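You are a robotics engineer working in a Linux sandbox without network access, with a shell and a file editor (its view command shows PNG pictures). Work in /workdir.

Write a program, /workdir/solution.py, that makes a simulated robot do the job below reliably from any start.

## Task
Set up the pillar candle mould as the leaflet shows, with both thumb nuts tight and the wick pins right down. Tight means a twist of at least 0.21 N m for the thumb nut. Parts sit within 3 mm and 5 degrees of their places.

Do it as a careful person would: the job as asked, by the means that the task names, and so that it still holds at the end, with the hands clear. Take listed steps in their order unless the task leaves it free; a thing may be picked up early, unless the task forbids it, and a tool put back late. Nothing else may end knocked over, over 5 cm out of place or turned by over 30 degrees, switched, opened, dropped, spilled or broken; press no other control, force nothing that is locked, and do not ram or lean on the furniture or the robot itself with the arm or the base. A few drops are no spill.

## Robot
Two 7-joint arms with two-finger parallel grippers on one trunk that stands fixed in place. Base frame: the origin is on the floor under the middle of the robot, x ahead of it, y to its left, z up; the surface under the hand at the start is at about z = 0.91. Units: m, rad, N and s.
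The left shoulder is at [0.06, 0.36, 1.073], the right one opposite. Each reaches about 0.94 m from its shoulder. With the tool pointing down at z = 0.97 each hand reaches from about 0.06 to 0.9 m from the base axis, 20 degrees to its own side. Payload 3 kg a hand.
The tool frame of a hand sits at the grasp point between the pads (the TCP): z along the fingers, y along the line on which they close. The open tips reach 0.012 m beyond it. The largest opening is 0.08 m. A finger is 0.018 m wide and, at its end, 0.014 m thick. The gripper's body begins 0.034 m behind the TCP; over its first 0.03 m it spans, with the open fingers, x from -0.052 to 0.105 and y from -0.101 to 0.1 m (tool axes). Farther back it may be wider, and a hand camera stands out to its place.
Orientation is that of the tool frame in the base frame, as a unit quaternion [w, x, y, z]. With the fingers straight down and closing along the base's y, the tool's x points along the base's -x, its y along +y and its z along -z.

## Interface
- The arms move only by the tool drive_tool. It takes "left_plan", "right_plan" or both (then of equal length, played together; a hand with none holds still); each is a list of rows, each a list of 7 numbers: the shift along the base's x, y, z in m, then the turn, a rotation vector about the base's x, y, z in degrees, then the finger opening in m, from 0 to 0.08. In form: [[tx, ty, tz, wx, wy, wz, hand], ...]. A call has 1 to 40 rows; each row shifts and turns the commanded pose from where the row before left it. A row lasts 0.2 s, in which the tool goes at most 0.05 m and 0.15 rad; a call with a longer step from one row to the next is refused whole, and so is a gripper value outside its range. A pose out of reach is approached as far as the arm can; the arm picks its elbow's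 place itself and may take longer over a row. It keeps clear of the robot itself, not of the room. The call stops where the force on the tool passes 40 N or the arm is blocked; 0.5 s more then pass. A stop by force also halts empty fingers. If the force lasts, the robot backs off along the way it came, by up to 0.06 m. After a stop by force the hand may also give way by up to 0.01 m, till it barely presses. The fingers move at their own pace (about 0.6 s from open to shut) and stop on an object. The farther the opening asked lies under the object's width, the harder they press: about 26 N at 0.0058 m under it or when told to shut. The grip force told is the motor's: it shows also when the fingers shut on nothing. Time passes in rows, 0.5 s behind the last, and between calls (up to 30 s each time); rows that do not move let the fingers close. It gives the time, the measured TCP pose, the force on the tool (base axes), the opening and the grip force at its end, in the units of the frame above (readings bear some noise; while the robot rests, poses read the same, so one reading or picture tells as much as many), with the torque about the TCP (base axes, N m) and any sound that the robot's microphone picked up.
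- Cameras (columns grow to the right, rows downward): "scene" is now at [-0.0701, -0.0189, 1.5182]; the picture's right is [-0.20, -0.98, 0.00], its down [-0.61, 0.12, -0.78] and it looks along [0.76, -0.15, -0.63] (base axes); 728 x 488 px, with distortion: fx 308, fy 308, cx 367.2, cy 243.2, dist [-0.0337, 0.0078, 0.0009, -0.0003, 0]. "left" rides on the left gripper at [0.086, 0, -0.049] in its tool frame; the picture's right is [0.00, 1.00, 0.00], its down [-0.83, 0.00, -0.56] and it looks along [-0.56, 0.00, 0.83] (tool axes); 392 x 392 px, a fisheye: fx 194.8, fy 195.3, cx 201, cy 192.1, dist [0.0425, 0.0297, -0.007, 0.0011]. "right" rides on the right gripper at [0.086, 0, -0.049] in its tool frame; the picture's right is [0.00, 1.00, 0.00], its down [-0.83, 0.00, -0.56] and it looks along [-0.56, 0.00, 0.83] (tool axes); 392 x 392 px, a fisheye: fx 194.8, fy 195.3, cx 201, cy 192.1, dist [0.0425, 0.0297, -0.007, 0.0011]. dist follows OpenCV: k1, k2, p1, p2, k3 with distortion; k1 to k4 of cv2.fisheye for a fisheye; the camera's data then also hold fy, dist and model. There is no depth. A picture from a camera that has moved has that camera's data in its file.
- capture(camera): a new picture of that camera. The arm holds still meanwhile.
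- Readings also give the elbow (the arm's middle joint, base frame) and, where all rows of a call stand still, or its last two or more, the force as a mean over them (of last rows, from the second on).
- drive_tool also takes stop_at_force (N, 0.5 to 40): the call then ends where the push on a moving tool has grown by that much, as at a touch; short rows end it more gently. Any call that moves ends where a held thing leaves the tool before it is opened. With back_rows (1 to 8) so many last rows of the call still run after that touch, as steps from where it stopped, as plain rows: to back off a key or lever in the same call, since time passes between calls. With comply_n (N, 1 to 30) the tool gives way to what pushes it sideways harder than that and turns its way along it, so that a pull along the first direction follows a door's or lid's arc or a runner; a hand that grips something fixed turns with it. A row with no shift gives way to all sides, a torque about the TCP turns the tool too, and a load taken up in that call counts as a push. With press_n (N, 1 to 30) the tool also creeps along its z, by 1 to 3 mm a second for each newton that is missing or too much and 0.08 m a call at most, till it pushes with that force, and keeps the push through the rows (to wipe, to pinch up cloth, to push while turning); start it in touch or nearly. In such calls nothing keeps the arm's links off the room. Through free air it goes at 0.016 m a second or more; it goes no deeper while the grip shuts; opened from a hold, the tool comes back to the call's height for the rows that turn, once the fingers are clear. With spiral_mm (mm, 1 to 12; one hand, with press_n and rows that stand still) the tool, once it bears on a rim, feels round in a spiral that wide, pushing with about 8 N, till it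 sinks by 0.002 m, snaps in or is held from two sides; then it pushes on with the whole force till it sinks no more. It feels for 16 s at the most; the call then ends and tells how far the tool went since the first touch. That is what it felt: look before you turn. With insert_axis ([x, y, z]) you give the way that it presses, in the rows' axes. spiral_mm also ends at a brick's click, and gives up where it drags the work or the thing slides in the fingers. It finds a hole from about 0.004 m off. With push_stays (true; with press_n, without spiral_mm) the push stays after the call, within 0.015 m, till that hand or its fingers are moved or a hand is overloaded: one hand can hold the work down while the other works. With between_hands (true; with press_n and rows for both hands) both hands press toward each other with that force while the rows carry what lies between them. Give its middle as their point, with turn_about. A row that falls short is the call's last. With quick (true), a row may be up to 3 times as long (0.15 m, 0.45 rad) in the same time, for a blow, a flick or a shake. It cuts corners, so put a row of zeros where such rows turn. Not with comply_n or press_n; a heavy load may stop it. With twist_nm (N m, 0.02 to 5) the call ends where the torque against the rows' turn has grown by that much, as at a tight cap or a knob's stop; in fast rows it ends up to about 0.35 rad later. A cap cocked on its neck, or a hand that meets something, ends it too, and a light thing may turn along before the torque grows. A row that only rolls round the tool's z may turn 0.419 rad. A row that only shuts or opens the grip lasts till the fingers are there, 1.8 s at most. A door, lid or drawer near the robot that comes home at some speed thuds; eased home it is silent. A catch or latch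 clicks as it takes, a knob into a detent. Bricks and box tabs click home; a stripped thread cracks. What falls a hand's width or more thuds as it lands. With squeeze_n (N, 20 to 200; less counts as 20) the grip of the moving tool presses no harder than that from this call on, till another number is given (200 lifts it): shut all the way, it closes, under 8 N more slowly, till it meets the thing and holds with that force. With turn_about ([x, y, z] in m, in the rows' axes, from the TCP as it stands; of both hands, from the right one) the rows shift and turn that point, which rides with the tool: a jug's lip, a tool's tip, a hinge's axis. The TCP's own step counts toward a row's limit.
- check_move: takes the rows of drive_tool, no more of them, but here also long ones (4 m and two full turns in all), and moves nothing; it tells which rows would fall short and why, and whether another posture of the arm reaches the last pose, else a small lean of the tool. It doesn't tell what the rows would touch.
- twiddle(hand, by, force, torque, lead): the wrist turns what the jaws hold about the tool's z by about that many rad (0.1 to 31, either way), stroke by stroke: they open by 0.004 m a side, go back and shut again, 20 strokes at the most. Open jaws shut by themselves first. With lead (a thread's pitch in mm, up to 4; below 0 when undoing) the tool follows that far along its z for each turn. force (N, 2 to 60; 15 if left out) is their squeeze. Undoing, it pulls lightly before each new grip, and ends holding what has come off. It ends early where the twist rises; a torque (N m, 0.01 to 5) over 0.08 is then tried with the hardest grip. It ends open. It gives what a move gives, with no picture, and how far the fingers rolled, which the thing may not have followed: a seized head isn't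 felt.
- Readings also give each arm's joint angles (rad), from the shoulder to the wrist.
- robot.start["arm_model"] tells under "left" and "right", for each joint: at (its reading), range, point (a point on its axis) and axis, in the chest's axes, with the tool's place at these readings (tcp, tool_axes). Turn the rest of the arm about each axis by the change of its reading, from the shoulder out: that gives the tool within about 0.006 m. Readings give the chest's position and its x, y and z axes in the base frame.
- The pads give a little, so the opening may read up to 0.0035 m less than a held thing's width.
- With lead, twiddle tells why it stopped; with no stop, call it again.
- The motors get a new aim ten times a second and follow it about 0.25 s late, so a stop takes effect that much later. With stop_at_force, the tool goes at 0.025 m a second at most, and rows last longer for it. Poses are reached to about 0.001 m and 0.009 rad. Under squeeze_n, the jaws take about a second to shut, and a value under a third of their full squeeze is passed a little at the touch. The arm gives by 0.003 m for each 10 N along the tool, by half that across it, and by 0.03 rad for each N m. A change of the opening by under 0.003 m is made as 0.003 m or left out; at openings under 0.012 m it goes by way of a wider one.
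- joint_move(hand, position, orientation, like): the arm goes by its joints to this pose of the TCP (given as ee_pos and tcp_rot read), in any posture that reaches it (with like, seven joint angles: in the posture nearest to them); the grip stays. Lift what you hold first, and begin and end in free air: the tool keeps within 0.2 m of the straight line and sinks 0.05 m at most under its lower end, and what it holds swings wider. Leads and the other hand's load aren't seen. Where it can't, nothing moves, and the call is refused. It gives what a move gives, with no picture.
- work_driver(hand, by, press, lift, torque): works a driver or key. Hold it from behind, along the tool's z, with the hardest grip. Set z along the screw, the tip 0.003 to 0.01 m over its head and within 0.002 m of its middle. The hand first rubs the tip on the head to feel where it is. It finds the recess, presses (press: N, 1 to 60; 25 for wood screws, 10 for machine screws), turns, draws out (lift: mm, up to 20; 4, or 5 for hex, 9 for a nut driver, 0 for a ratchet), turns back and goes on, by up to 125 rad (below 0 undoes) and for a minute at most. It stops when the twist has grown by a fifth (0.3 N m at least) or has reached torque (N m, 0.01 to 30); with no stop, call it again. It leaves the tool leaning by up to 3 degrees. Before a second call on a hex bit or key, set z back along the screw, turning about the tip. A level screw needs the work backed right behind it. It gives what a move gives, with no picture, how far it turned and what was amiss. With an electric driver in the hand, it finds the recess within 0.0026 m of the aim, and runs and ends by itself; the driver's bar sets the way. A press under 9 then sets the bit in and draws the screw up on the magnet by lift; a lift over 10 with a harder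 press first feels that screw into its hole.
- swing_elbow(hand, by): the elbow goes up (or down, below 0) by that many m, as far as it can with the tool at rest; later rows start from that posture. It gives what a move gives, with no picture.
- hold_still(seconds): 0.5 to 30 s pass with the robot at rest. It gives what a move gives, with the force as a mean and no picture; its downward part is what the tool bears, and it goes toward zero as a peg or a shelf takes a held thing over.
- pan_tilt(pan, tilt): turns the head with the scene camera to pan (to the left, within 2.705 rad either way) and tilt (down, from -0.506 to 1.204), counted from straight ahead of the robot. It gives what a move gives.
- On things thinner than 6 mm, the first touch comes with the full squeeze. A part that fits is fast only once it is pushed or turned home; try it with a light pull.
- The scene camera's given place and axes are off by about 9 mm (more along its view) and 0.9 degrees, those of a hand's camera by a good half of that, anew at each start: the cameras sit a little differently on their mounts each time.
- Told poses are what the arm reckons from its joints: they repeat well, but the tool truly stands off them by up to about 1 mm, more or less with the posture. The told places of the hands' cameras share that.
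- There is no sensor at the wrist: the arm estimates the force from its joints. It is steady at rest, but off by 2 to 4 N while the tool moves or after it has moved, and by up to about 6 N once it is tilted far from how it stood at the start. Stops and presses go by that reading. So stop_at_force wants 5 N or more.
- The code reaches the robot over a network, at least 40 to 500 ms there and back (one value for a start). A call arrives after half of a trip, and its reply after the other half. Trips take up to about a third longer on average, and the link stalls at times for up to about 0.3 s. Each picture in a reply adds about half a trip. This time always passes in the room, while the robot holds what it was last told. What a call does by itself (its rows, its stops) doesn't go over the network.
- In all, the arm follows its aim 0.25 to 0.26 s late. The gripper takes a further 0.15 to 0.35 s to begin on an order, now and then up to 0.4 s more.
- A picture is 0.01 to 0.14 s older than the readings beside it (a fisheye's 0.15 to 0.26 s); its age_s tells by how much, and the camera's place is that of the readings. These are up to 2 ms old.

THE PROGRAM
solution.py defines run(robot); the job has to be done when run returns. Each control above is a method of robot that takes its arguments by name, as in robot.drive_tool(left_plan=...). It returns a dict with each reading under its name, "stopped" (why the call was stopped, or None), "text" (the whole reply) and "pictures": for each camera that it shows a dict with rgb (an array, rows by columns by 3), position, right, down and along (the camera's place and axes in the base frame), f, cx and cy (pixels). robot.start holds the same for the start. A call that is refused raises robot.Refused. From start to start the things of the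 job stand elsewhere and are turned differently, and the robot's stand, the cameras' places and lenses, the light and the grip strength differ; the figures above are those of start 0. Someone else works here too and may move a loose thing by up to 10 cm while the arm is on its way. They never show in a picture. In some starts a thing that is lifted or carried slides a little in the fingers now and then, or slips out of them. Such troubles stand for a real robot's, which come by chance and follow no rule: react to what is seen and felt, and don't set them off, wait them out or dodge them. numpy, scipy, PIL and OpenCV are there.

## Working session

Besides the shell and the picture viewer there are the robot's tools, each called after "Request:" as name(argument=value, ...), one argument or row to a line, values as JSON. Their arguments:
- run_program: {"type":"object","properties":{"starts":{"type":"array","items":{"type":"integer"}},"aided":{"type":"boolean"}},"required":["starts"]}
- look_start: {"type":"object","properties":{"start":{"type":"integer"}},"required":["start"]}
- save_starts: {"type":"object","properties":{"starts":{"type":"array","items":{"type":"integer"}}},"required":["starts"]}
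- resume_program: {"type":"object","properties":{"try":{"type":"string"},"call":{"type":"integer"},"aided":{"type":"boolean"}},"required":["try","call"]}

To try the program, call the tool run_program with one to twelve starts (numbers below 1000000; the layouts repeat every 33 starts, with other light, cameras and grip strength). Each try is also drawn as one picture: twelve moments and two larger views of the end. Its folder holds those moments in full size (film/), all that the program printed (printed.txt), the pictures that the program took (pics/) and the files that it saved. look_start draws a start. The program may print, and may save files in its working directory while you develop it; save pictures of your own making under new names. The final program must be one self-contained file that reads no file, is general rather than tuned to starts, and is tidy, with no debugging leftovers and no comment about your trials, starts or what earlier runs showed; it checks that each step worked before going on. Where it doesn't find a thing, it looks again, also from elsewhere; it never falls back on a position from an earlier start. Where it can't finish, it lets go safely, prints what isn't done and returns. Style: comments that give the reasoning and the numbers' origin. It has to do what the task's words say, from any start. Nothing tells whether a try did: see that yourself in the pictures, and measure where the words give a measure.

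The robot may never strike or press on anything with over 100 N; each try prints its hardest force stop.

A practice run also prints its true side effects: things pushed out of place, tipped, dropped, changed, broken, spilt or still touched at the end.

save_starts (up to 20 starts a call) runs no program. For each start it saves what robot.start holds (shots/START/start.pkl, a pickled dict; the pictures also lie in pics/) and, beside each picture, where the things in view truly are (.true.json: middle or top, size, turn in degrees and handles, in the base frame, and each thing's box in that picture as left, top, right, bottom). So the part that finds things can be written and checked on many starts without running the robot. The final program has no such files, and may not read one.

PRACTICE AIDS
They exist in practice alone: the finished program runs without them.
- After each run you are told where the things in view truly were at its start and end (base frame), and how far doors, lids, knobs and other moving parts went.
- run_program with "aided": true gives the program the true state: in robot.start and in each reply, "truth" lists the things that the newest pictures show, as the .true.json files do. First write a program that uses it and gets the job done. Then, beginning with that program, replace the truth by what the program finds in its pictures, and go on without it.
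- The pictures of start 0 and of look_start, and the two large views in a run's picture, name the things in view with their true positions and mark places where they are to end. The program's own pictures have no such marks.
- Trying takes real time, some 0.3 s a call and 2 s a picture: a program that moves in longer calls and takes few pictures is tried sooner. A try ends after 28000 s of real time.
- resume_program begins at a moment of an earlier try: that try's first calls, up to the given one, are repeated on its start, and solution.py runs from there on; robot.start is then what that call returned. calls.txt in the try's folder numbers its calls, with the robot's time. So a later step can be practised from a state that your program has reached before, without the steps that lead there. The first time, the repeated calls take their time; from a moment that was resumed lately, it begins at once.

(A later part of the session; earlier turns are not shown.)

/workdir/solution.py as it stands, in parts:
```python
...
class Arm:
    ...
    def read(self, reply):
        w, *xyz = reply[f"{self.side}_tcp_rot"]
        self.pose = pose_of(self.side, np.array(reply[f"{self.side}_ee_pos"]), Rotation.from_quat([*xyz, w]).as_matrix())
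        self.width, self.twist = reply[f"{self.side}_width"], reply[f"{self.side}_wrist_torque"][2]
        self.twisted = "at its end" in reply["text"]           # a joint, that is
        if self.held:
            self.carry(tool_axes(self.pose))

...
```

```bash
cd /workdir && cat src/40_bench.py
```

```text
# ---------------------------------------------------------------------------------------------
# Knowing where everything is
# ---------------------------------------------------------------------------------------------
# Viewpoints 0.26 m over the worktop.  They face all ways, which shows up the cameras' offsets.
LOOKOUTS = {"left": [(0.58, 0.10, 1.18, -110, 10, 0), (0.70, 0.10, 1.17, -195, 30, 0)],
            "right": [(0.60, -0.42, 1.18, 0, 0, 0), (0.63, -0.20, 1.18, 5, 0, 0), (0.58, 0.0, 1.18, 20, 0, 0),
                      (0.62, 0.0, 1.17, 120, 15, 0), (0.68, 0.0, 1.17, 205, 30, 0), (0.74, -0.20, 1.17, 190, 30, 0),
                      (0.72, -0.42, 1.17, 175, 30, 0)]}
MORE_LOOKOUTS = [(0.55, -0.50, 1.14, 90, 25, 0), (0.72, -0.45, 1.14, 90, 20, 0), (0.55, -0.25, 1.14, 90, 25, 0),
                 (0.70, -0.18, 1.14, -60, 20, 0), (0.55, 0.0, 1.14, -60, 25, 0), (0.68, 0.02, 1.14, -60, 20, 0)]
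# The left hand waits high up and ahead: drawn back, its elbow would swing out towards the wall.
PARK = {"left": np.array([0.46, 0.34, 1.42, -40, 0, 0.0]), "right": np.array([0.36, -0.42, 1.24, 40, 0, 0.0])}
FOUND = 0.66                                       # a look-alike has at most half to two thirds of a part's outline
SEEN = 0.5                                         # a part is where it was thought if this share of it shows
GONE = 0.3                                         # chance alone finds up to this share


def motions_of(thing):
    return SLIDE_AND_TURN if thing.has_heading else SLIDE


def refined(views, thing, scene, reaches=(6, 4, 2.5, 2), motions=None):
    """A copy of a thing, fitted to the views amid the rest of the scene."""
    copy, lying_pin = thing.moved(thing.p), thing.kind == "pin" and thing.tilt > 80 and motions is None
    motions = SLIDE if lying_pin else motions_of(thing) if motions is None else motions
    fit(views, [([copy], motions)], [other for other in scene if other is not thing] + [copy], reaches)
    if lying_pin:
        turn_to_shaft(views, copy, 12)
    return copy


def joint_support(things):
    return sum(thing.support * thing.sighted for thing in things) / max(sum(thing.sighted for thing in things), 1)


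def doubt(thing):
    """The share of its outline that was not found, plus what chance may have done for a short outline."""
    return 1 - thing.support + 1 / np.sqrt(thing.sighted + 1)


def settle_on(wanted, options, known):
    """Let wanted things become the best of the options that show well and are no other thing; give those."""
    found = []
    for option in sorted(options, key=doubt):
        thing = next((t for t in wanted if t.size == option.size and t not in found), None)
        alike = found + [other for other in known if other.kind == option.kind]
        if thing and option.support > FOUND and all(np.linalg.norm(option.middle - other.middle) > 0.02 for other in alike):
            thing.become(option)
            found.append(thing)
    note('identify', wanted[0].name, ' '.join(f'{o.support:.2f}/{o.sighted:.0f}t{o.tilt:.0f}' + '*' * any(o.p is t.p for t in found) for o in sorted(options, key=doubt)[:len(wanted) + 3]))
    return found


def resting_options(views, wanted, grid, known, tilts):
    """Fitted guesses at the wanted things (all of one colour), resting on the worktop at these tilts."""
    guesses = [thing.resting(np.eye(3)) for thing in wanted if 0 in tilts]     # it may have dropped straight down
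    for tilt in tilts:
        pattern = wanted[len(wanted) // 2].resting(turn(X, tilt))
        for _, guess in seek(views, pattern, grid, known, 2 * len(wanted) + 1):
            if guess.kind == "tube":               # told apart by their width alone
                guesses += [tube.centred(guess.middle).resting(guess.R) for tube in wanted]
            elif guess.kind == "pin":
                turn_to_shaft(views, guess, 180)
                guesses.append(guess)
            else:                                  # the two ends of the plate differ, and those of a lying part
                guesses += [guess.centred(guess.middle, turn(Z, yaw) @ guess.R)
                            for yaw in ((0, 180) if guess.kind == "plate" or tilt == 90 else (0,))]
    return [refined(views, guess, known, (7, 4, 2.5, 2)) for guess in guesses]


def perched_options(views, part, grid, known, rivals):
    """Fitted guesses at a part that rests on other things, at any height and tilt, away from its rivals."""
    spots = [spot for height in np.arange(0.008, 0.15, 0.012)
             for spot in seek(views, part.centred(np.array([0, 0, TABLE + height]), np.eye(3)), grid, rivals, 2)]
    tilts = (25, 50, 90, 135) if part.solids[0].round else (15,)
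    turns = [np.eye(3), turn(X, 180)] + [turn(turn(Z, yaw) @ X, tilt) for tilt in tilts for yaw in range(0, 360, 45)]
    options = [refined(views, guess.centred(guess.middle, R @ guess.R), known, (9, 6, 4), ANY_MOTION)
               for _, guess in sorted(spots, key=lambda spot: -spot[0])[:4] for R in turns]
    options = [refined(views, option, known, (4, 2.5, 2, 2), ANY_MOTION) for option in sorted(options, key=doubt)[:12]]
    return [option for option in options if option.heights()[0] > TABLE - 0.004]


class Bench:
    """The arms, and all that is known of the things on the worktop."""

    def __init__(self, robot):
        self.arms = {side: Arm(robot, side) for side in SHOULDER}
        self.hand = self.arms["right"]             # the one that assembles
        self.busy = self.hand                      # the one that moved last
        self.plate, self.bar, self.holder, self.leaflet = (Thing(kind) for kind in ("plate", "bar", "holder", "leaflet"))
        self.cones, self.tubes = ([Thing(kind, size) for size in SIZES] for kind in ("cone", "tube"))
        self.nuts, self.pins = [Thing("nut") for _ in STUD_AT], [Thing("pin") for _ in SIZES]
        self.order = self.cones + self.tubes + [self.bar] + self.nuts + self.pins      # the leaflet's
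        for parts, height in ((self.cones, CONE_SEAT), (self.tubes, TUBE_SEAT), (self.pins, PIN_SEAT)):
            for part, size in zip(parts, SIZES):
                part.seat = np.array([POCKET_AT[size], 0, height])
        self.bar.seat = np.array([0, 0, BAR_SEAT])
        for nut, x in zip(self.nuts, STUD_AT):
            nut.seat = np.array([x, 0, NUT_SEAT + THREAD])
        self.scene = []                            # everything whose place is known
        self.stack = [self.plate]                  # the plate and what has been put on it
        self.grid = Map()

    def balls(self, without=()):
        return np.vstack([thing.cloud() for thing in self.scene if thing not in without])

    def loose(self):
        return [part for part in self.order if part in self.scene and part not in self.stack and part.kind != "pin"]

    def seated(self, part):
        return part.moved(self.plate.world(part.seat), self.plate.R)

    def add_to_stack(self, part):
        part.become(self.seated(part))
        self.stack.append(part)
        if part.kind in ("cone", "pin"):           # it hides the rim of its hole
            (self.plate if part.kind == "cone" else self.bar).rims.pop(part.seat[0], None)

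    def forget(self, thing):
        self.scene = [other for other in self.scene if other is not thing]
        self.stack = [other for other in self.stack if other is not thing or other is self.plate]

    def park(self, arm):
        if np.linalg.norm((arm.aim - PARK[arm.side])[:3]) > 0.02:
            arm.travel(PARK[arm.side], self.balls([arm.held]))

    def use(self, arm):
        """The arms take turns over the worktop."""
        if arm is not self.busy:
            self.park(self.busy)
            self.busy = arm

    @staticmethod
    def tour(arm, poses):
        """Pictures from poses that lie so high that nothing needs to be known of the things."""
        views = []
        for pose in poses:
            arm.go(np.array(pose, float), rest=2, opening=0.08)
            views.append(arm.look())
        return views

    def look_from(self, arm, poses):
        """Pictures from the poses, raised as far as the things demand and drawn in as far as the arm does."""
        self.use(arm)
        views, balls = [], self.balls()
        for wish in np.array(poses, float):
            for pose in (within_reach(arm.side, wish + rise * UP) for rise in (0, 0.03, 0.06, 0.1, 0.14)):
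                if clearance(arm.side, pose, HAND_BODY + finger_boxes(0.08), balls) > 0.015:
                    arm.travel(pose, balls, 0.08)
                    views.append(arm.look())
                    break
        return views

    def look_round(self, arm, point, height):
        """Four pictures of a place, from all round."""
        point = np.append(point[:2], height)
        return self.look_from(arm, [(*point, middle_yaw(arm.side, point) + yaw, lean, 0)
                                    for yaw, lean in ((135, 20), (55, 10), (-25, -10), (-115, 15))])

    def survey(self):
        """Find every thing, and with them the true seats of both hand cameras."""
        left, right = self.arms["left"], self.arms["right"]
        mounts = [left.mount, right.mount]
        views = [View(arm.robot.start["pictures"][arm.side], arm.pose[:3], arm.width, arm.mount) for arm in (left, right)]
        views += self.tour(left, LOOKOUTS["left"])
        left.go(PARK["left"])
        views += self.tour(right, LOOKOUTS["right"])
        marks = []
        for thing in self.cones + [self.bar, self.holder]:     # bold colours show even through a cm of error
            marks += [guess for score, guess in seek(views, thing, self.grid, marks) if score > 0.4]
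        fit(views, [([mark], motions_of(mark)) for mark in marks], marks, (14, 10, 7, 5, 3, 2), mounts)
        self.grid.find_top(views)
        self.find_all(views, self.grid)
        if self.missing():
            views += self.tour(right, MORE_LOOKOUTS)
            self.find_all(views, self.grid)
        if self.missing():
            raise GiveUp(f"I cannot find the {self.missing()}")
        views += self.look_round(right, self.plate.p, OVERHEAD + 0.015)                # it takes every part
        parts = [thing for thing in self.scene if thing is not self.leaflet]
        fit(views, [([thing], motions_of(thing)) for thing in parts], self.scene, (4, 3, 2, 2), mounts)
        note('mounts', left.mount, right.mount)

    def missing(self):
        things = [self.leaflet, self.holder, self.plate] + self.order
        return ", ".join(thing.name for thing in things if thing not in self.scene)

    def find_all(self, views, grid, fallen=False):
        """Add to the scene whatever is missing from it and shows in the views."""
        if self.leaflet not in self.scene and (leaflet := find_leaflet(views)):
            self.leaflet.become(leaflet)
            self.scene.append(self.leaflet)
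        for things in [[cone] for cone in self.cones] + [[self.bar], [self.holder], [self.plate], self.nuts, self.tubes, self.pins]:
            if wanted := [thing for thing in things if thing not in self.scene]:
                kind = things[0].kind
                tilts = (0,) * (kind != "pin") + FALLEN.get(kind, ()) * fallen
                options = resting_options(views, wanted, grid, self.scene, tilts)
                if kind == "pin" and self.holder in self.scene:
                    pins = [Thing("pin", None, self.holder.world(foot), self.holder.R @ turn(Z, 90)) for foot in PINS_IN_HOLDER]
                    options += [refined(views, pin, self.scene) for pin in pins]
                self.scene += settle_on(wanted, options, self.scene)
            for part in things:
                if fallen and part in self.order and part not in self.scene:
                    self.find_perched(views, grid, part)

    def find_perched(self, views, grid, part):
        """A part that is not on the worktop may have fallen onto its own seat, or else onto the other things."""
        seat = self.seated(part)
        on_seat = refined(views, seat, self.scene, (3, 2, 2), SLIDE)
        rivals = [thing for thing in self.scene if thing not in self.stack or thing.kind == part.kind]
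        options = perched_options(views, part, grid, self.scene, rivals) + [refined(views, seat, self.scene, motions=ANY_MOTION)]
        self.scene += settle_on([part], [option for option in options if option.sighted > 50], self.scene)
        # A fit that is free to tilt always does a little better than the truth.
        enough = max(SEEN, part.support - 0.15) if part in self.scene else SEEN
        note('seat?', part.name, on_seat.support, on_seat.sighted, (on_seat.p - seat.p) * 1000, enough)
        if on_seat.support > enough and on_seat.sighted > 50 and np.linalg.norm(on_seat.p - seat.p) < 0.002:
            self.scene += [part] * (part not in self.scene)
            self.add_to_stack(part)

    def find_again(self, arm):
        """Look about, first round the hand and then everywhere, for whatever is not where it was thought."""
        views, stack_found = [], False
        for poses in (None, LOOKOUTS["right"], MORE_LOOKOUTS):
            views += self.look_from(self.hand, poses) if poses else self.look_round(arm, arm.pose, 1.13)
            if stack_found := self.find_stack(views):
                self.review(views)
                unknown = [part for part in self.order if part not in self.scene]
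                self.find_all(views, self.grid, fallen=True)
                for part in unknown:
                    views += self.look_closer(part) if part in self.scene else []
                if not self.missing():
                    return
        raise GiveUp(f"I cannot find the {self.missing() if stack_found else 'plate'}")

    def look_closer(self, part):
        """How a part lies, and whether it is that part at all, shows only from close by.  Gives the pictures."""
        arm = self.arms["right" if np.linalg.norm(part.middle - SHOULDER["right"]) < 0.85 else "left"]
        views = self.look_round(arm, part.middle, part.heights()[1] + 0.04)
        as_thought, (x, y, _) = refined(views, part, self.scene), part.middle
        self.forget(part)
        self.find_all(views, Map((x - 0.15, x + 0.15, y - 0.15, y + 0.15)), fallen=True)
        note('closer', part.name, as_thought.support, as_thought.sighted, part.middle, part.tilt)
        if part not in self.scene and as_thought.support > (GONE + SEEN) / 2:
            part.become(as_thought)
            self.scene.append(part)
        elif part in self.scene and part not in self.stack:
            part.become(min(part, as_thought, key=doubt))
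        return views

    def review(self, views):
        """Forget the things that the views should show but do not, and correct the places of the loose ones."""
        for thing in self.order[::-1] + [self.holder]:         # from the top of the stack down
            if thing not in self.scene or self.is_pinned(thing):
                continue
            on_seat = thing in self.stack
            copy = refined(views, thing, self.scene, (4, 2.5, 2), LIFT if on_seat else None)
            if copy.sighted > 30 and copy.support < (GONE if on_seat else SEEN):
                note('gone', thing.name, copy.support, copy.sighted)
                self.forget(thing)
            elif copy.support > FOUND and copy.sighted > 50 and not on_seat:
                thing.become(copy)

    def is_pinned(self, thing):
        """A part that a later one holds in place can only move with the whole stack."""
        later = {"cone": "tube", "tube": "bar", "bar": "nut"}.get(thing.kind)
        return thing in self.stack and any(other.kind == later and other.size in (None, thing.size) for other in self.stack)

    def fitted_stack(self, views, copies, leaders, reaches, motions=SLIDE_AND_TURN):
        """Fit copies of the stack's parts as one body, going by the leaders; give them and their support."""
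        others = [thing for thing in self.scene if thing not in self.stack]
        leaders = [copies[self.stack.index(leader)] for leader in leaders]
        before = leaders[0].moved(leaders[0].p)
        fit(views, [(leaders, motions)], others + copies, reaches)
        # Seen in a row, the clear tubes blur into one another; the plate and the bar show all the same.
        solid = [copy for copy in leaders if copy.kind not in ("cone", "tube")]
        support = max(joint_support(leaders), joint_support(solid) * (sum(copy.sighted for copy in solid) > 30))
        return [copy if copy in leaders else copy.carried(before, leaders[0]) for copy in copies], support

    def stack_guesses(self, views):
        """Lists of (part, a guess at it) to go by: the plate where it was, then the bold parts where they show."""
        yield [(self.plate, self.plate)]
        for anchor in [thing for thing in (self.bar, self.cones[0], self.plate) if thing in self.stack]:
            guesses = [guess.centred(guess.middle, turn(Z, yaw) @ guess.R) for _, guess in seek(views, anchor, self.grid, [], 2)
                       for yaw in ((0, 180) if anchor.has_heading else range(-48, 49, 8))]
            yield [(anchor, guess) for guess in guesses if guess.R[:, 0] @ anchor.R[:, 0] >= 0]

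    def find_stack(self, views):
        """Find the plate with all that is on it.  False if it should show and does not."""
        for attempt, guesses in enumerate(self.stack_guesses(views)):
            # If the bar has not led to it, the bar may have come off, and with it all that came later.
            leaders = [thing for thing in self.stack if attempt < 2 or thing.kind in ("plate", "cone", "tube")]
            fits = [self.fitted_stack(views, [thing.carried(*guess) for thing in self.stack], leaders, (9, 6, 4, 2.5, 2))
                    for guess in guesses]
            copies, support = max(fits, key=lambda result: result[1])
            note('find stack', support, (copies[0].p - self.plate.p) * 1000, heading((copies[0].R @ self.plate.R.T)[:, 0]))
            if support > SEEN:
                for thing, copy in zip(self.stack, copies):
                    thing.become(copy)
                return True
            if not attempt and sum(copy.sighted for copy in copies) < 30:              # it is out of sight
                return True
        return False

    def sight_stack(self, view, part):
        """Bring the stack's place up to date for work on a part.  Seen from the hand's present posture, the arm's errors cancel."""
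        leaders = [self.bar] if part.kind == "pin" else self.stack             # a pin has to meet the bar, and that has play
        # The bar in the hand hides all but the plate's long sides, which say nothing of a shift along them.
        motions = np.array([[*self.plate.R[:, 1], 0, 0, 0], [0, 0, 0, *Z]]) if self.hand.held is self.bar else SLIDE_AND_TURN
        for reaches in ((6, 4, 2.5, 2), (20, 12, 7, 4, 2)):
            copies, support = self.fitted_stack([view], [thing.moved(thing.p) for thing in self.stack], leaders, reaches, motions)
            note('stack', (copies[0].p - self.plate.p)[:2] * 1000, heading((copies[0].R @ self.plate.R.T)[:, 0]), support, sum(c.sighted for c in copies))
            if support > (0.45 if np.linalg.norm(copies[0].p - self.plate.p) > 0.002 else GONE):
                for thing, copy in zip(self.stack, copies):
                    thing.become(copy)
                return
        if sum(copy.sighted for copy in copies) > 30:
            raise Mishap("the plate is not where it was")

    def free_places(self, part, pattern):
        """Copies of the pattern on bare worktop, for a part: first those that are far from all else and easy to reach."""
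        others = [thing for thing in self.scene if thing is not part]
        taken = np.zeros_like(self.grid.top)
        for thing in others:
            cells = np.round((thing.cloud()[:, :2] - self.grid.xy[0, 0]) / CELL).astype(np.int32)
            cv2.fillConvexPoly(taken, cv2.convexHull(cells), 1)
        gap = CELL * cv2.distanceTransform(1 - taken, cv2.DIST_L2, 5)
        gap = np.minimum(gap, self.grid.distance(self.plate) - 0.03)               # the hand has to work there
        # No further right or back than the things have shown the worktop to be flat; 1 cm in from its edges.
        flat = self.grid.top & (self.grid.xy[..., 1] > min(thing.p[1] for thing in others)) & (self.grid.xy[..., 0] < self.leaflet.p[0] - 0.02)
        gap = np.minimum(gap, 3 * (CELL * cv2.distanceTransform(flat.astype(np.uint8), cv2.DIST_L2, 5) - 0.01))
        spots, options = self.grid.xy[::8, ::8].reshape(-1, 2), []
        for yaw in range(0, 1 if not pattern.has_heading else 360 if pattern.kind == "pin" else 180, 15):
            skin = pattern.centred(np.zeros(3), turn(Z, yaw) @ pattern.R).cloud()[::3, :2]
            least = sample(gap.astype(np.float32), (spots[:, None] + skin - self.grid.xy[0, 0]) / CELL).min(1)
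            far = np.linalg.norm(spots - SHOULDER["right"][:2], axis=1)
            merit = np.minimum(least, 0.05) - 0.3 * np.maximum(far - 0.72, 0) - 0.03 * np.linalg.norm(spots - part.p[:2], axis=1)
            options += [(m, spot, yaw) for m, spot, room in zip(merit, spots, least) if room > 0.008]
        return (pattern.centred(np.append(spot, pattern.middle[2]), turn(Z, yaw) @ pattern.R)
                for _, spot, yaw in sorted(options, key=lambda option: -option[0]))
```

```bash
cd /workdir && cat src/50_plan.py
```

```text
# ---------------------------------------------------------------------------------------------
# Choosing grasps
# ---------------------------------------------------------------------------------------------
class Grip(NamedTuple):
    tips: float        # the fingertips' height over the part's foot
    squeeze: float     # N
    leans: tuple       # for fitting it, best first; 10 shows the camera a little more of the seat
    entry: float       # how high over its seat the foot first meets what it has to pass


GRIPS = {"cone": Grip(0.0072, 20, (10, 0, 20, -10, 30), PLATE_HEIGHT - CONE_SEAT),     # tips just over the plate
         "tube": Grip(0.057, 30, (10, 0, 20, -10, 30, -20), CONE_HEIGHT - FLANGE_HEIGHT),   # palm just over the rim
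         "bar": Grip(0.002, 40, (10, 0, 20, -10), STUD_HEIGHT - BAR_SEAT),
         "nut": Grip(0.002, 30, (0, 10, -10), STUD_HEIGHT - NUT_SEAT - THREAD),
         "pin": Grip(PIN_SHAFT + 0.0015, 30, (10, 0, -10, 20, -20), PIN_SHAFT)}
FERRY_LEANS = (10, 0, 20, 30, -10, -20, 35, 40, 45, 50, 55)      # leaning outwards lengthens the reach
FALLEN_LEANS = (45, 40, 35, 30, 20, 10, 0, -10, -20, -25, -30)   # as far as the worktop may let the hand lean
SKEWS = ((0,), (10, -10), (20, -20), (35, -35), (50, -50))       # the closing pads turn a lying part square
ROOMY = 0.010          # more clearance than this is no better
SNUG = 0.002           # with less, it pays to make room first
TIGHT = -0.002         # the least that will do: the hand's boxes are 2 to 4 mm larger than the hand


def opening_for(part, wide):
    """Wide to take a part up, as its place is less sure then; barely open to let go among its neighbours."""
    return min(part.width + (0.015 if part.kind == "pin" and part.tilt < 25 else 0.022) * (1 if wide else 0.5), 0.08)


def stands(part):
    """Upright on the worktop or, for a pin, in its holder."""
    return part.tilt < 5 and part.p[2] < TABLE + (0.008 if part.kind == "pin" else 0.002)


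class Grasp(NamedTuple):
    room: float        # the hand's clearance
    side: str
    pose: np.ndarray
    hold: tuple


def grasp_pose(part, yaw, lean, along=0.0):
    """The pose that holds a part, along its length by so much, with the fingertips at their height."""
    dip = 0.012 * np.cos(np.radians(lean)) + 0.009 * abs(np.sin(np.radians(lean)))
    point = part.middle + along * part.R[:, 2 if part.solids[0].round else 0]
    if part.tilt > 25:
        return np.array([*point[:2], max(point[2], part.heights()[0] + 0.0015 + dip), yaw, lean, 0])
    if lean > 42:      # at full stretch, hold it with the ends of the pads
        point = point + (0.008 if part.kind == "tube" else 0.003) * turn(Z, yaw) @ X
    return np.array([*point[:2], point[2] - part.solids[0].centre[2] + GRIPS[part.kind].tips + dip, yaw, lean, 0])


def gripped(part, point, axes):
    """A copy of a part as the closing pads leave it: midway between them and, if it lies, square to them."""
    across, axis = axes[:, 1], part.R[:, 2]
    lies = part.solids[0].round and 25 < part.tilt < 155
    swing = turn(Z, heading(axis - across * (axis @ across)) - heading(axis)) if lies else np.eye(3)
    offset = swing @ (part.middle - point)
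    return part.centred(point + offset - across * (offset @ across), swing @ part.R)


def put_pose(side, hold, place, yaw):
    """The pose at about this yaw that brings a part, so held, to a place; it may be turned where that does not show."""
    axes = place.R @ hold[1].T
    off = yaw - heading(np.cross(axes[:, 1], Z))
    axes = turn(Z, 180 * round(off / 180) if place.has_heading else off) @ axes
    pose = pose_of(side, place.centred(place.middle, axes @ hold[1]).p - axes @ hold[0], axes)
    pose[3] = yaw + wrap(pose[3] - yaw)
    return pose


def yaws_at(side, point, along=None):
    """The yaws that the last joint allows at a point: all round, or the two along a direction."""
    middle = middle_yaw(side, point)
    if along is None:
        return middle + np.arange(-YAW_RANGE, YAW_RANGE + 1, 4.0)
    return middle + wrap(heading(along) - middle + np.array([0, 180]))


def ranked(side, part, poses, hold_at, balls, opening, rise):
    """The grasps at those poses that are within reach and have room, the best first.

    The way straight up counts too, which at full stretch goes on a slant towards the shoulder.
    """
    boxes, options = HAND_BODY + finger_boxes(opening), []
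    balls = balls[np.linalg.norm(balls[:, :2] - poses[0][:2], axis=1) < 0.45]
    for pose in poses:
        spare = min(spare_reach(side, pose), spare_reach(side, pose + rise * UP))
        new = all((abs(pose - failed) > [0.01, 0.01, 0.01, 25, 4, 4]).any() for failed in part.failed)
        if new and spare > 0 and wrist_allows(side, pose):
            bonus = 0.1 * min(spare, 0.03) - 1e-5 * abs(pose[3] - middle_yaw(side, pose))
            options.append((min(clearance(side, pose, boxes, balls), ROOMY), bonus, pose))
    checked = []
    for room, bonus, pose in sorted(options, key=lambda option: -option[0] - option[1]):
        while checked and checked[0][0] >= room + bonus:
            yield checked.pop(0)[1]
        if room >= TIGHT:
            hold = hold_at(pose)
            for height in (0.02, 0.04, 0.065, 0.09, 0.12):
                lifted = within_reach(side, pose + height * UP)
                room = min(room, clearance(side, lifted, boxes, balls))
                if height > 0.05 and np.linalg.norm(lifted[:2] - pose[:2]) > 0.002:
                    room = min(room, clearance(side, lifted, boxes + [load_box(part, hold)], balls) + 0.004)
            if room >= TIGHT:
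                checked = sorted(checked + [(room + bonus, Grasp(room, side, pose, hold))], key=lambda option: -option[0])
    yield from (grasp for _, grasp in checked)


def takes(side, part, lean, balls, along=0.0, skew=0):
    """The grasps that pick a part up.

    The fingers close level, across the bar and square (but for skew) to the axis of a tilted part.  On
    a pin in the holder they close along the holder, which is the way it leans there, and so set it upright.
    """
    def hold_at(pose):
        return hold_of(gripped(part, pose[:3], tool_axes(pose)), pose[:3], tool_axes(pose))

    opening = opening_for(part, True)
    tilted = part.solids[0].round and part.has_heading
    direction = part.R[:, 2] if tilted else part.R[:, 0] if part.kind in ("bar", "pin") else None
    poses = [grasp_pose(part, yaw + skew, lean, along) for yaw in yaws_at(side, part.middle, direction)]
    if part.tilt > 25:     # the hand must not meet the part itself
        poses = [pose for pose in poses if clearance(side, pose, HAND_BODY + finger_boxes(opening - 0.004), part.cloud()) > 0]
    return ranked(side, part, poses, hold_at, balls, opening, 0.05 if part.kind == "pin" else 0.02) if poses else iter(())


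def best_put(side, hold, place, balls, rise):
    """The best grasp that brings a part, so held, to a place, or None.

    A pin can swing in the fingers along the hand's x.  With that along the bar, its tip cannot miss the bar.
    """
    if place.has_heading:
        yaws = yaws_at(side, place.middle, np.cross(place.R @ hold[1][1], Z))[:1 if place.kind == "pin" else 2]
    else:
        yaws = yaws_at(side, place.middle, place.R[:, 0] if place.kind == "pin" and abs(hold[1][2, 2]) > 0.9 else None)
    poses = [put_pose(side, hold, place, yaw) for yaw in yaws]
    return next(ranked(side, place, poses, lambda pose: hold, balls, opening_for(place, False), rise), None)


def usual_put(place, lean, balls):
    """The same for the right hand at a part's seat, with the part held in the usual way."""
    pose = grasp_pose(place, heading(place.R[:, 0]), lean)
    return best_put("right", hold_of(place, pose[:3], tool_axes(pose)), place, balls, GRIPS[place.kind].entry + 0.003)


def in_the_way(thing, grasp, opening, margin):
    """Whether the hand would come within margin of a thing, at a grasp or on its way up from it."""
    balls, boxes = thing.cloud() + [0, 0, 0, margin], HAND_BODY + finger_boxes(opening)
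    return any(clearance(grasp.side, grasp.pose + rise * UP, boxes, balls) < min(grasp.room, 0) for rise in (0, 0.03, 0.06))


def best_of(options):
    """Of (room, ...) options, best first: a later one has to win by 1 mm for each place further down."""
    best, best_merit = None, -np.inf
    for rank, option in enumerate(options):
        if ROOMY - 0.001 * rank <= best_merit:
            break
        if option and option[0] - 0.001 * rank > best_merit:
            best, best_merit = option, option[0] - 0.001 * rank
    return best


def direct_plan(part, seated, balls):
    """(room, take, put) for the right hand to fit a part in one go, or None."""
    def option(lean):
        plans = [(take, best_put("right", take.hold, seated, balls, GRIPS[part.kind].entry + 0.003))
                 for take in islice(takes("right", part, lean, balls), 1 if stands(part) else 2)]
        return max(((min(take.room, put.room), take, put) for take, put in plans if put), key=lambda plan: plan[0], default=None)

    return best_of(map(option, GRIPS[part.kind].leans if part.tilt < 25 else FALLEN_LEANS))


def any_grasp(part, balls):
    """(room, take, how the part is let go) to move a part about on the worktop with either hand, or None."""
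    sides = sorted(SHOULDER, key=lambda side: np.linalg.norm(part.p - SHOULDER[side]))
    if part.kind == "pin" or (part.tilt > 25 and part.solids[0].round):
        return righting(sides, part, balls)
    if part.kind == "bar":
        ways = [(lean, along) for along in (0, 0.03, -0.03, 0.06, -0.06) for lean in (10, 0)]
    else:
        ways = [(lean, 0.0) for lean in FERRY_LEANS]
    options = [(abs(lean - 10) + 600 * abs(along), next(takes(side, part, lean, balls, along), None))
               for side in sides for lean, along in ways]
    take = best_of(take for _, take in sorted(options, key=lambda option: option[0]) if take)
    return take and (take.room, take, part.resting(np.eye(3)))


def turned_down(part, hold, goal):
    """(cost, part) for the lean in which to let a held part go on the worktop with its tilt nearest to goal.

    Where the hand would touch first, a light part may drop by 12 mm; a millimetre of that costs a degree.
    """
    options = []
    for lean in np.arange(-55, 66, 2.5):
        pose = np.array([*part.middle, 0, lean, 0])
        place = part.resting(tool_axes(pose) @ hold[1])
        pose[:3] = place.p - tool_axes(pose) @ hold[0]
        fingers = min(pose[2] + np.dot(corner, tool_axes(pose)[2]) for corner in ((0.009, 0, 0.012), (-0.009, 0, 0.012)))
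        drop = max(0.005 - clearance("right", pose, HAND_BODY, np.zeros((0, 4))), TABLE + 0.002 - fingers, 0)
        if drop < (0.002 if part.kind == "tube" else 0.012):
            options.append((abs(place.tilt - goal) + 1000 * drop + 0.02 * abs(lean), place.moved(place.p + drop * Z)))
    return min(options, key=lambda option: option[0], default=(np.inf, None))


def righting(sides, part, balls):
    """Like any_grasp, for a fallen part: the hand leans one way to take it and the other way to let it go.

    That turns it by up to 90 degrees, so one that is upside down goes onto its side first.  A pin
    cannot stand, and is laid down.
    """
    alongs = (0.025, -0.025) if part.kind == "tube" else (0.0,)                # a tube is held near its future top
    options = []
    for skews in SKEWS:
        for side, along, lean, skew in product(sides, alongs, FALLEN_LEANS, skews):
            for take in islice(takes(side, part, lean, balls, along, skew), 2):
                goal = FALLEN["pin"][0] if part.kind == "pin" else 180 if along < 0 else 0
                cost, place = turned_down(part, take.hold, goal)
                options.append((cost + 2000 * max(0.004 - take.room, 0), take, place))
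        if any(cost < np.inf and take.room > SNUG for cost, take, _ in options):
            break
    cost, take, place = min(options, key=lambda option: option[0], default=(np.inf, None, None))
    return (take.room, take, place) if cost < np.inf else None
```

```bash
cd /workdir && cat src/60_job.py
```

```text
# ---------------------------------------------------------------------------------------------
# The job
# ---------------------------------------------------------------------------------------------
ASKED_TWIST = 0.21                 # N m, from the task
TIGHT_TWIST = ASKED_TWIST + 0.04   # with the scatter of its measure
AMPLE_TWIST = 0.45                 # N m: with much more, the whole mould would turn on the worktop
GIVE = np.degrees(0.03)            # by so much the arm yields for each N m, as described
# Where to try next, along the hand's x and y, if a part meets the rim.  The camera looks along x,
# so it is least sure that way.  The chamfers catch from 1.2 mm off, which a honeycomb of 2 mm
# covers.  A pin that has swung in the fingers by 6 degrees has its tip 12 mm off.
NUDGES = np.array([(0, 0), (2, 0), (-2, 0), (1, 1), (1, -1), (-1, 1), (-1, -1), (4, 0), (-4, 0), (3, 1), (3, -1)]) * [0.001, 0.0017]
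PIN_NUDGES = np.array([(x, y) for y, most in ((0, 4), (1, 2), (-1, 2), (2, 1), (-2, 1))
                       for x in sorted(range(-most, most + 1), key=abs)]) * [0.003, 0.0025]


class Job(Bench):
    def __init__(self, robot):
        super().__init__(robot)
        self.origin = None         # where the held part was taken from, and at what yaw
        self.twists = []           # what the nuts hold, once they have been tightened
        self.idle = [0.0]          # the torques told while a nut spins freely: their mean is the reading's offset

    def work(self):
        """Assemble; after a mishap, free the hand, look what has become of things and go on from there."""
        self.survey()
        for mishaps in range(20):
            try:
                if mishaps:
                    self.put_back()
                    self.find_again(self.busy)
                while part := next((part for part in self.order if part not in self.stack), None):
                    if part.kind == "pin" and not self.twists:
                        self.clamp()
                    if part is self.tubes[0]:
                        self.free_the_bar()
                    self.fit_part(part)
                return
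            except Mishap as mishap:
                print(f"Trying again: {mishap}.")
                note('MISHAP', mishap)
                self.forget(mishap.lost)
        raise GiveUp("too much keeps going wrong")

    # ---- moving parts about on the worktop

    def take(self, part, grasp):
        """Pick a part up, looking at it from just above and again from between the open fingers."""
        arm, planned = self.arms[grasp.side], part.moved(part.p)
        above = (part.heights()[1] + 0.03 - grasp.pose[2]) * UP

        def pose():
            """The grasp goes along with the part as that is seen more exactly."""
            turned = heading((part.R @ planned.R.T)[:, 0])
            return np.append(part.world(planned.local(grasp.pose[:3])), grasp.pose[3:]) + turned * YAW

        part.failed.append(grasp.pose)             # until it holds: after a mishap, another grasp is tried
        self.use(arm)
        arm.travel(within_reach(arm.side, pose() + above), self.balls(), opening_for(part, True))
        self.sight(arm.look(), part, (12, 7, 4, 2))
        arm.go(within_reach(arm.side, pose() + above))
        if not arm.feel(pose(), 0.005, 8):
            raise Mishap(f"the fingers met something beside the {part.name}")
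        if part.tilt < 25:         # from here, a lying part is seen end on
            self.sight(arm.look(), part, (8, 5, 3, 2))
        arm.settle(pose())
        arm.fingers(0.0, squeeze_n=GRIPS[part.kind].squeeze)
        note('grip', part.name, arm.side, grasp.room, pose()[3:], arm.width)
        if not -0.0045 < arm.width - part.width < 0.002:       # the pads give by up to 3.5 mm
            arm.fingers(opening_for(part, True))
            raise Mishap(f"the fingers did not close on the {part.name}")
        part.failed.pop()
        view = arm.look()
        part.become(gripped(part, view.tcp, view.tool))
        along_pads = np.append(np.cross(view.tool[:, 1], Z), [0, 0, 0])[None]
        copy = refined([view], part, self.scene, motions=along_pads if part.tilt > 25 else None)
        if copy.support > SEEN and copy.sighted > 20:          # the pads hide nearly all of a pin's head
            part.become(copy)
        if part.kind == "pin" and part.tilt > 25:              # the pads do not square up so short a head
            turn_to_shaft([view], part, 6)
        self.origin = part.moved(part.p), arm.pose[3]
        arm.held, arm.hold = part, hold_of(part, view.tcp, view.tool)
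        note('hold', arm.hold[0] * 1000, copy.support, copy.sighted)
        arm.go(within_reach(arm.side, arm.aim + (0.05 if part.kind == "pin" else 0.02) * UP), stride=0.015)

    def sight(self, view, part, reaches):
        """Correct a part's place.  Glare or shadow may hide most of its outline; that will do if it has not moved."""
        copy = refined([view], part, self.scene, reaches)
        note('sight', part.name, (copy.p - part.p)[:2] * 1000, copy.support, copy.sighted)
        if copy.support < GONE or np.linalg.norm(copy.middle - part.middle) > (0.012 if copy.support > SEEN else 0.003):
            raise Mishap(f"the {part.name} is not where it was", part)
        part.become(copy)

    def check_hold(self, arm, view):
        """Allow for it if the part has slid along the pads.  Over the other parts, only a clear outline counts."""
        part = arm.held
        motions = [[*view.tool[:, 0], 0, 0, 0], [*view.tool[:, 1], 0, 0, 0]] + [[0, 0, 0, *view.tool[:, 2]]] * (part.kind == "bar")
        copy = refined([view], part, self.scene, (9, 6, 4, 2), np.array(motions))
        slid = (copy.p - part.p) @ view.tool[:, 0]
        note('held', part.name, (copy.p - part.p) @ view.tool * 1000, copy.support, copy.sighted, arm.width)
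        if copy.support > 0.75 and abs(slid) > 0.0012:
            arm.hold = (arm.hold[0] + slid * X, arm.hold[1])
            arm.carry(view.tool)

    def let_go(self, arm, rise):
        part, arm.held = arm.held, None
        arm.fingers(opening_for(part, False))
        arm.go(within_reach(arm.side, arm.aim + rise * UP), stride=0.012, rest=2)

    def set_down(self, arm, place, yaw):
        """Put the held part at a place on the worktop, feeling for it."""
        part = arm.held
        pose = put_pose(arm.side, arm.hold, place, yaw)
        drops = place.heights()[0] > TABLE + 0.002
        arm.travel(within_reach(arm.side, pose + (0.05 if part.kind == "pin" else 0.03) * UP), self.balls([part]))
        if arm.feel(pose + 0.008 * UP, 0.005, 7) and arm.feel(pose + 0.001 * UP, 0.0015, 5) and not drops:
            arm.go(pose - 0.006 * UP, stride=0.0015, stop_at_force=5)
        note('set down', part.name, place.p, place.tilt, (arm.pose - pose)[2])
        self.let_go(arm, 0.05)
        if stands(place):
            part.become(part.moved(place.p, turn(Z, heading(part.R[:, 0]))))
            self.sight(arm.look(), part, (14, 8, 4, 2))
        else:                      # it may tip or roll either way
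            self.forget(part)
            self.find_again(arm)

    def put_back(self):
        if self.busy.held:
            self.set_down(self.busy, *self.origin)

    def find_place(self, part, take, pattern, keep_clear):
        """(place, yaw) to set a part down so that the right hand can take it later, off the keep_clear grasps."""
        now, later = self.balls([part]), self.balls_at_turn_of(part, leave=False)
        best = TIGHT, None, None
        for place in islice(self.free_places(part, pattern), 400):
            if not any(in_the_way(place, grasp, 0.08, 0.008) for grasp in keep_clear):
                put = best_put(take.side, take.hold, place, now, 0.02)
                if put and put.room > best[0]:
                    rested = place if part.kind == "pin" else place.resting(place.R if stands(place) else np.eye(3))
                    again = next((grasp for lean in GRIPS[part.kind].leans[:3] for grasp in takes("right", rested, lean, later)), None)
                    if again and min(put.room, again.room) > best[0]:
                        best = min(put.room, again.room), place, put.pose[3]
                if best[0] > 2 * SNUG:
                    break
        if best[1] is None:
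            raise GiveUp(f"there is no room to set the {part.name} down")
        return best[1:]

    def ferry(self, part, keep_clear=(), depth=0):
        """Move a part to a handier place, first moving what stands in the way of that."""
        plan = any_grasp(part, self.balls([part]))
        if (plan is None or plan[0] < SNUG) and depth < 2 and (ideal := any_grasp(part, self.balls([part, *self.loose()]))):
            self.make_way(part, [ideal[1], *keep_clear], depth + 1)
            plan = any_grasp(part, self.balls([part]))
        if plan is None:
            raise GiveUp(f"neither hand can get at the {part.name}")
        _, take, pattern = plan
        place, yaw = self.find_place(part, take, pattern, keep_clear)
        note('FERRY', part.name, take.side, take.pose, take.room, 'to', place.p, place.tilt, yaw)
        self.take(part, take)
        self.set_down(self.arms[take.side], place, yaw)

    def make_way(self, part, grasps, depth):
        """Move the loose parts that the first of the grasps would touch out of the way of them all."""
        for other in self.loose():
            if other is not part and in_the_way(other, grasps[0], opening_for(part, True), 0.003):
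                self.ferry(other, grasps, depth)

    def balls_at_turn_of(self, part, leave=True):
        """The room once the parts before this one are on their seats; unless they leave, they count twice."""
        earlier = [other for other in self.order[:self.order.index(part)] if other not in self.stack]
        return np.vstack([self.balls([part] + earlier * leave)] + [self.seated(other).cloud() for other in earlier])

    def free_the_bar(self):
        """The hand spans 10 cm either side of the bar; if the tubes will stand within that, move it now."""
        plan = direct_plan(self.bar, self.seated(self.bar), self.balls_at_turn_of(self.bar))
        if plan is None or plan[0] < 2 * SNUG:
            self.ferry(self.bar)

    # ---- fitting parts

    def fit_part(self, part):
        """Take a part to its seat.  One that has fallen, or is hard to get at, goes to a better place first."""
        del part.failed[:-3]                       # the older failures may have been bad luck
        for moves in range(6):
            seat, balls = self.seated(part), self.balls([part])
            plan = direct_plan(part, seat, balls) if stands(part) or part.kind == "pin" else None
            if plan and (plan[0] > SNUG or moves > 1 or part.kind == "pin"):
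                if part is self.bar:               # once in the hand, it hides the stack
                    self.sight_stack(self.look_over(part, plan[2].pose), part)
                self.take(part, plan[1])
                return self.insert(part, plan[2].pose[3])
            put, ideal = (usual_put(seat, GRIPS[part.kind].leans[0], room) for room in (balls, self.balls([part, *self.loose()])))
            if ideal and (put is None or put.room < min(SNUG, ideal.room)):
                self.make_way(part, [ideal], 0)
            else:
                self.ferry(part)
            if part in self.stack:
                return
        raise GiveUp(f"the hand has no room to fit the {part.name}")

    def look_over(self, part, pose):
        """A picture from well above the pose in which a part is seated."""
        self.use(self.hand)
        self.hand.travel(within_reach("right", pose + (GRIPS[part.kind].entry + 0.025) * UP), self.balls([self.hand.held]))
        return self.hand.look()

    def insert(self, part, yaw):
        """Lower the held part onto its seat, and see that it stays there."""
        arm, view = self.hand, self.look_over(part, self.seat_pose(yaw))
        part.failed.append(self.seat_pose(yaw))    # until it is down
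        self.check_hold(arm, view)
        self.sight_stack(view, part)
        if not self.feel_way_in(part, yaw):
            raise Mishap(f"the {part.name} does not go in")
        part.failed.pop()
        self.let_go(arm, 0.045)
        self.add_to_stack(part)
        view = arm.look()
        self.sight_stack(view, part)
        copy = refined([view], part, self.scene, motions=LIFT)
        note('PLACED', part.name, (copy.p - part.p)[2] * 1000, copy.support, copy.sighted)
        if copy.support < GONE or (copy.support > SEEN and abs(copy.p[2] - part.p[2]) > 0.003):
            raise Mishap(f"the {part.name} does not sit on its seat", part)

    def seat_pose(self, yaw):
        return put_pose("right", self.hand.hold, self.seated(self.hand.held), yaw)

    def feel_way_in(self, part, yaw):
        """Try where the seat is seen to be, then round about it, stopping at each touch.  True once the part is down."""
        arm, entry, bottomed = self.hand, GRIPS[part.kind].entry, 0
        nudges = list(PIN_NUDGES if part.kind == "pin" else NUDGES)
        while nudges:
            if not arm.feel(self.seat_pose(yaw) + (entry + 0.004) * UP, 0.004, 8):
                return False
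            self.sight_stack(arm.look(), part)
            pose, nudge = self.seat_pose(yaw), np.append(turn(Z, yaw)[:2, :2] @ nudges[0], np.zeros(4))
            arm.settle(pose + nudge + (entry + 0.003) * UP)
            short = self.press_home(arm, pose, entry, nudge * (part.kind == "pin"))
            note('insert', part.name, nudge[:2] * 1000, 'short', short * 1000, (arm.pose - pose)[:2] * 1000)
            # If it goes in twice and stops a little short each time, it has slid down in the fingers.
            # A pin's tip is in the cone for the last 19 mm, and drops the rest by itself.
            if short < min(entry - 0.0025, 0.008):
                bottomed += 1
            else:
                nudges.pop(0)
            if short < (0.016 if part.kind == "pin" else 0.0015) or bottomed > 1:
                return True
            arm.go(arm.aim + (entry + 0.005 - short) * UP, stride=0.008)
        return False

    @staticmethod
    def press_home(arm, pose, entry, swing):
        """Go down to the height of pose until something bears 6 N; give how far short of it the hand is left.

        A stop takes 0.25 s, so the rows are short where a touch is to be expected: at the entry and at the seat.
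        Once a pin's tip is in its hole, the hand goes back by swing, which sets the pin upright again.
        """
        def lower(height, stride, force):
            return arm.go(arm.aim + (pose[2] + height - arm.pose[2]) * UP, stride=stride, rest=1, stop_at_force=force)

        free = lower(max(entry - 0.006, 0), 0.0015, 6)
        if free and swing.any():
            arm.go(arm.aim - swing, stride=0.002, rest=1)
        if free and entry > 0.02:
            free = lower(0.008, 0.004, 8)
        if free:
            lower(-0.0015, 0.0015, 6)
        for radius in (0.0008, 0.0012, 0.0016):
            short = arm.pose[2] - pose[2]
            if not 0.001 < short < entry - 0.0025:
                break
            # It is in but has caught: bear on it (3 mm make 10 N) and go round a small circle.
            note('rubs', short * 1000)
            middle = arm.aim - min(short + 0.001, 0.003) * UP
            ring = [middle + np.append(radius * turn(Z, angle) @ X, [0, 0, 0]) for angle in range(0, 361, 45)]
            arm.follow([middle] + ring + [middle], stop_at_force=20)
            lower(-0.0015, 0.0015, 6)
        return arm.pose[2] - pose[2]

    # ---- the thumb nuts

    def clamp(self):
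        """Run both nuts down and tighten them by turns: one tightened alone levers the bar up."""
        for nut in self.nuts:
            self.run_down(nut)
        for nut in self.nuts[::-1]:
            self.wind(nut, 20, 20, 0)
        twists, held = {nut: 0.0 for nut in self.nuts}, 0
        for nut in self.nuts * 4:  # the stack may still settle, so go on until neither nut turns any more
            turned, twist = self.wind(nut, 45, 4, 32)
            held = held + 1 if turned < 45 else 0              # the next corner is up to 30 degrees away
            twists[nut] = max(twists[nut] * bool(held), twist)
            if held >= 2 and min(twists.values()) > TIGHT_TWIST:
                break
        self.twists = list(twists.values())
        print("The nuts hold " + " and ".join(f"{twist:.2f}" for twist in self.twists) + " N m.")

    def go_to_nut(self, nut):
        """Bring the open fingers round a nut on its stud, wound back for a stroke; give the stroke's angle."""
        def pose(yaw):
            """The fingertips 4 mm over the nut's foot: one that caught the bar would tip the mould over."""
            return grasp_pose(nut, yaw, 0) + 0.002 * UP

        arm, opening = self.hand, opening_for(nut, False)
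        yaws = middle_yaw("right", nut.p) + np.arange(YAW_RANGE - 4, -YAW_RANGE, -8.0)
        boxes, balls = HAND_BODY + finger_boxes(opening), self.balls([nut, self.bar, self.plate])
        free = "".join("+" if clearance("right", pose(yaw), boxes, balls) > 0.002 else " " for yaw in yaws)
        longest = max(free.split(" "), key=len)
        if len(longest) < 10:
            raise GiveUp("there is no room to turn a nut")
        yaw = yaws[free.index(longest)]
        self.use(arm)
        if np.linalg.norm(arm.pose[:2] - nut.p[:2]) < 0.006 and arm.pose[2] < nut.p[2] + 0.02:
            arm.go(arm.aim + NUT_HEIGHT * UP, rest=1)          # the TCP wanders by 2 mm as the hand spins
            arm.spin(yaw - arm.aim[3])
        else:
            arm.travel(pose(yaw) + 0.035 * UP, self.balls(), opening)
            self.sight_stack(arm.look(), nut)
        if not arm.feel(pose(yaw), 0.005, 8):
            raise Mishap("the fingers met something beside a nut")
        view = arm.look()
        self.sight_stack(view, nut)
        copy = refined([view], nut, self.scene, (8, 5, 3, 2), LIFT)
        if copy.support < GONE:
            raise Mishap("a nut does not show on its stud")
        nut.become(copy)
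        note('nut', self.nuts.index(nut), self.gap(nut) * 1000, nut.support, nut.sighted, 8.0 * (len(longest) - 1))
        arm.go(arm.aim + (pose(yaw) - arm.pose) * [1, 1, 1, 0, 0, 0])
        return 8 * (len(longest) - 1)

    def gap(self, nut):
        return nut.p[2] - self.bar.p[2] - BAR_HEIGHT

    def run_down(self, nut):
        """Spin a nut down in long strokes, of 1 mm each, while it is surely clear of the bar.

        The gap is seen to about 1.5 mm.  A long stroke on a nut that has stopped would drag the mould about.
        """
        arm = self.hand
        for _ in range(30):
            sweep = self.go_to_nut(nut)
            degrees = min(sweep, (self.gap(nut) - 0.0015) / PITCH * 360)
            if degrees < 90:
                return
            sink = PITCH * degrees / 360
            arm.fingers(0.0, squeeze_n=20)
            arm.go(arm.aim - sink / 2 * UP)        # a turning row may not shift: push a little first, pull a little last
            arm.spin(-degrees)
            self.idle.append(arm.twist)
            note('stroke', degrees, arm.twist, (arm.pose - arm.aim)[3])
            arm.fingers(opening_for(nut, False))
            nut.p = nut.p - sink * Z
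        raise GiveUp("a nut does not run down its stud")

    def wind(self, nut, squeeze, step, onward):
        """Turn a nut in steps until it stands still, then the hand onward; give the turn till then and the peak twist.

        The nut has twelve flats.  Once it stands still the pads ride up its corners, which gives the most
        twist that the grip can, and parts the fingers by 0.5 to 0.9 mm; their gauge has steps of up to 0.4 mm.
        """
        arm, total = self.hand, 0
        for _ in range(4):         # strokes enough for twice the gap that run_down leaves
            sweep = self.go_to_nut(nut)
            arm.spin(-8, rest=1)                   # shows how far the joint lags with no load
            slack = (arm.pose - arm.aim)[3]
            arm.fingers(0.0, squeeze_n=squeeze)
            widths, twists, stopped = [arm.width], [0.0], None
            for turned in range(step, sweep - 8, step):
                arm.spin(-step, rest=1)
                widths.append(arm.width)
                # The told torque scatters by 0.09 N m; how far the arm yields is a second measure.
                twists.append((arm.twist - np.mean(self.idle) + ((arm.pose - arm.aim)[3] - slack) / GIVE) / 2)
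                ample = min(twists[-2:]) > AMPLE_TWIST
                if stopped is None and (ample or arm.width > min(widths) + 0.00025):
                    stopped = turned
                if ample or (stopped and turned >= stopped + onward):
                    break
            arm.fingers(opening_for(nut, False))
            note('wind', self.nuts.index(nut), squeeze, stopped, ' '.join(f'{t * 100:.0f}/{w * 1e4 - 280:.0f}' for t, w in zip(twists, widths)))
            total += stopped or sweep
            if stopped:
                break
        return total, np.convolve(twists, [0.5, 0.5], "valid").max()

    # ---- the end

    def withdraw(self):
        """Leave nothing in the fingers, and the hands clear."""
        for step in (self.put_back, lambda: self.busy.held and self.let_go(self.busy, 0.05), lambda: self.park(self.busy)):
            try:
                step()
            except Exception as trouble:           # the later steps are due all the same
                print(f"While withdrawing: {trouble}.")


def run(robot):
    job = Job(robot)
    try:
        job.work()
    except Exception as trouble:                   # whatever it is, the hands have to let go and get clear
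        print(f"Stopping: {trouble}.")
        note('GIVE UP', traceback.format_exc())
    if job.scene:
        job.withdraw()
    undone = [part.name for part in job.order if part not in job.stack]
    undone += ["tightening the nuts"] * int(min(job.twists, default=0) < ASKED_TWIST)
    print("Not done: " + ", ".join(undone) if undone else "The mould is set up.")
```

```bash
cd /workdir && cat > dev/final.sh <<'EOF'
#!/bin/bash
cd /workdir
cat src/*.py | grep -v -E '^\s*note\(' > solution.py
python3 -c "import solution"
EOF
chmod +x dev/final.sh && cp -r src bak/src_036 && dev/final.sh && wc -l solution.py && grep -n -E "note|traceback|open\(|pickle|debug|truth|start [0-9]" solution.py; python3 - <<'EOF'
import ast, collections
src=open('/workdir/solution.py').read()
tree=ast.parse(src)
# unused locals
for fn in ast.walk(tree):
    if isinstance(fn,(ast.FunctionDef,)):
        st=collections.Counter(); ld=collections.Counter()
        for n in ast.walk(fn):
            if isinstance(n,ast.Name):
                (st if isinstance(n.ctx,ast.Store) else ld)[n.id]+=1
        for a in fn.args.args: st[a.arg]+=1
        un=[k for k in st if k not in ld and k not in('_','self')]
        if un: print('unused in',fn.name,un)
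# unused globals / attrs / functions
loads=collections.Counter()
for n in ast.walk(tree):
    if isinstance(n,ast.Name) and isinstance(n.ctx,ast.Load): loads[n.id]+=1
    if isinstance(n,ast.Attribute) and isinstance(n.ctx,ast.Load): loads[n.attr]+=1
for n in ast.walk(tree):
    if isinstance(n,(ast.FunctionDef,ast.ClassDef)) and not loads[n.name]: print('never used',n.name)
    if isinstance(n,ast.Attribute) and isinstance(n.ctx,ast.Store) and not loads[n.attr]: print('attr never read',n.attr)
for n in tree.body:
    if isinstance(n,ast.Assign):
        for t in ast.walk(n):
            if isinstance(t,ast.Name) and isinstance(t.ctx,ast.Store) and not loads[t.id]: print('global unused',t.id)
    if isinstance(n,(ast.Import,ast.ImportFrom)):
        for a in n.names:
            if not loads[a.asname or a.name]: print('import unused',a.name)
print(max(len(l) for l in src.splitlines()))
EOF
cat dev/wrap.py
```

```text
1792 solution.py
1053:        # A fit that is free to tilt always does a little better than the truth.
never used run
143


# ---- practice wrapper (not part of the final program) ----
import pickle, time, traceback
_run = run
class _Rec:
    def __init__(s, robot): s.r = robot; s.start = robot.start; s.Refused = robot.Refused; s.log = [('start', {}, robot.start)]; s.t = 0; s.truth = robot.start.get('truth', [])
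    def __getattr__(s, name):
        def call(**kw):
            o = getattr(s.r, name)(**kw); s.log.append((name, kw, o)); s.t = o.get('t', s.t)
            if name == 'capture': s.truth = o.get('truth', [])
            if o.get('stopped') or 'out of reach' in o.get('text', ''): note('stop', str(o.get('stopped'))[:60], 'REACH' if 'out of reach' in o['text'] else '')
            return o
        return call
_REC = None; _NOTES = []
def note(*a):
    _NOTES.append(f'{_REC.t:6.1f} #{len(_REC.log)-1} ' + ' '.join(np.array2string(x, precision=4, suppress_small=True, separator=',').replace(' ', '') if isinstance(x, np.ndarray) else f'{x:.4g}' if isinstance(x, float) else str(x) for x in a))
def run(robot):
    global _REC
    _REC = _Rec(robot)
    try: _run(_REC)
    except Exception: note(traceback.format_exc()); print(traceback.format_exc()[-600:])
    finally:
        if type(robot).__name__ != 'Fake':
            pickle.dump(_REC.log, open('log.pkl', 'wb')); open('notes.txt', 'w').write('\n'.join(_NOTES) + '\n')
```

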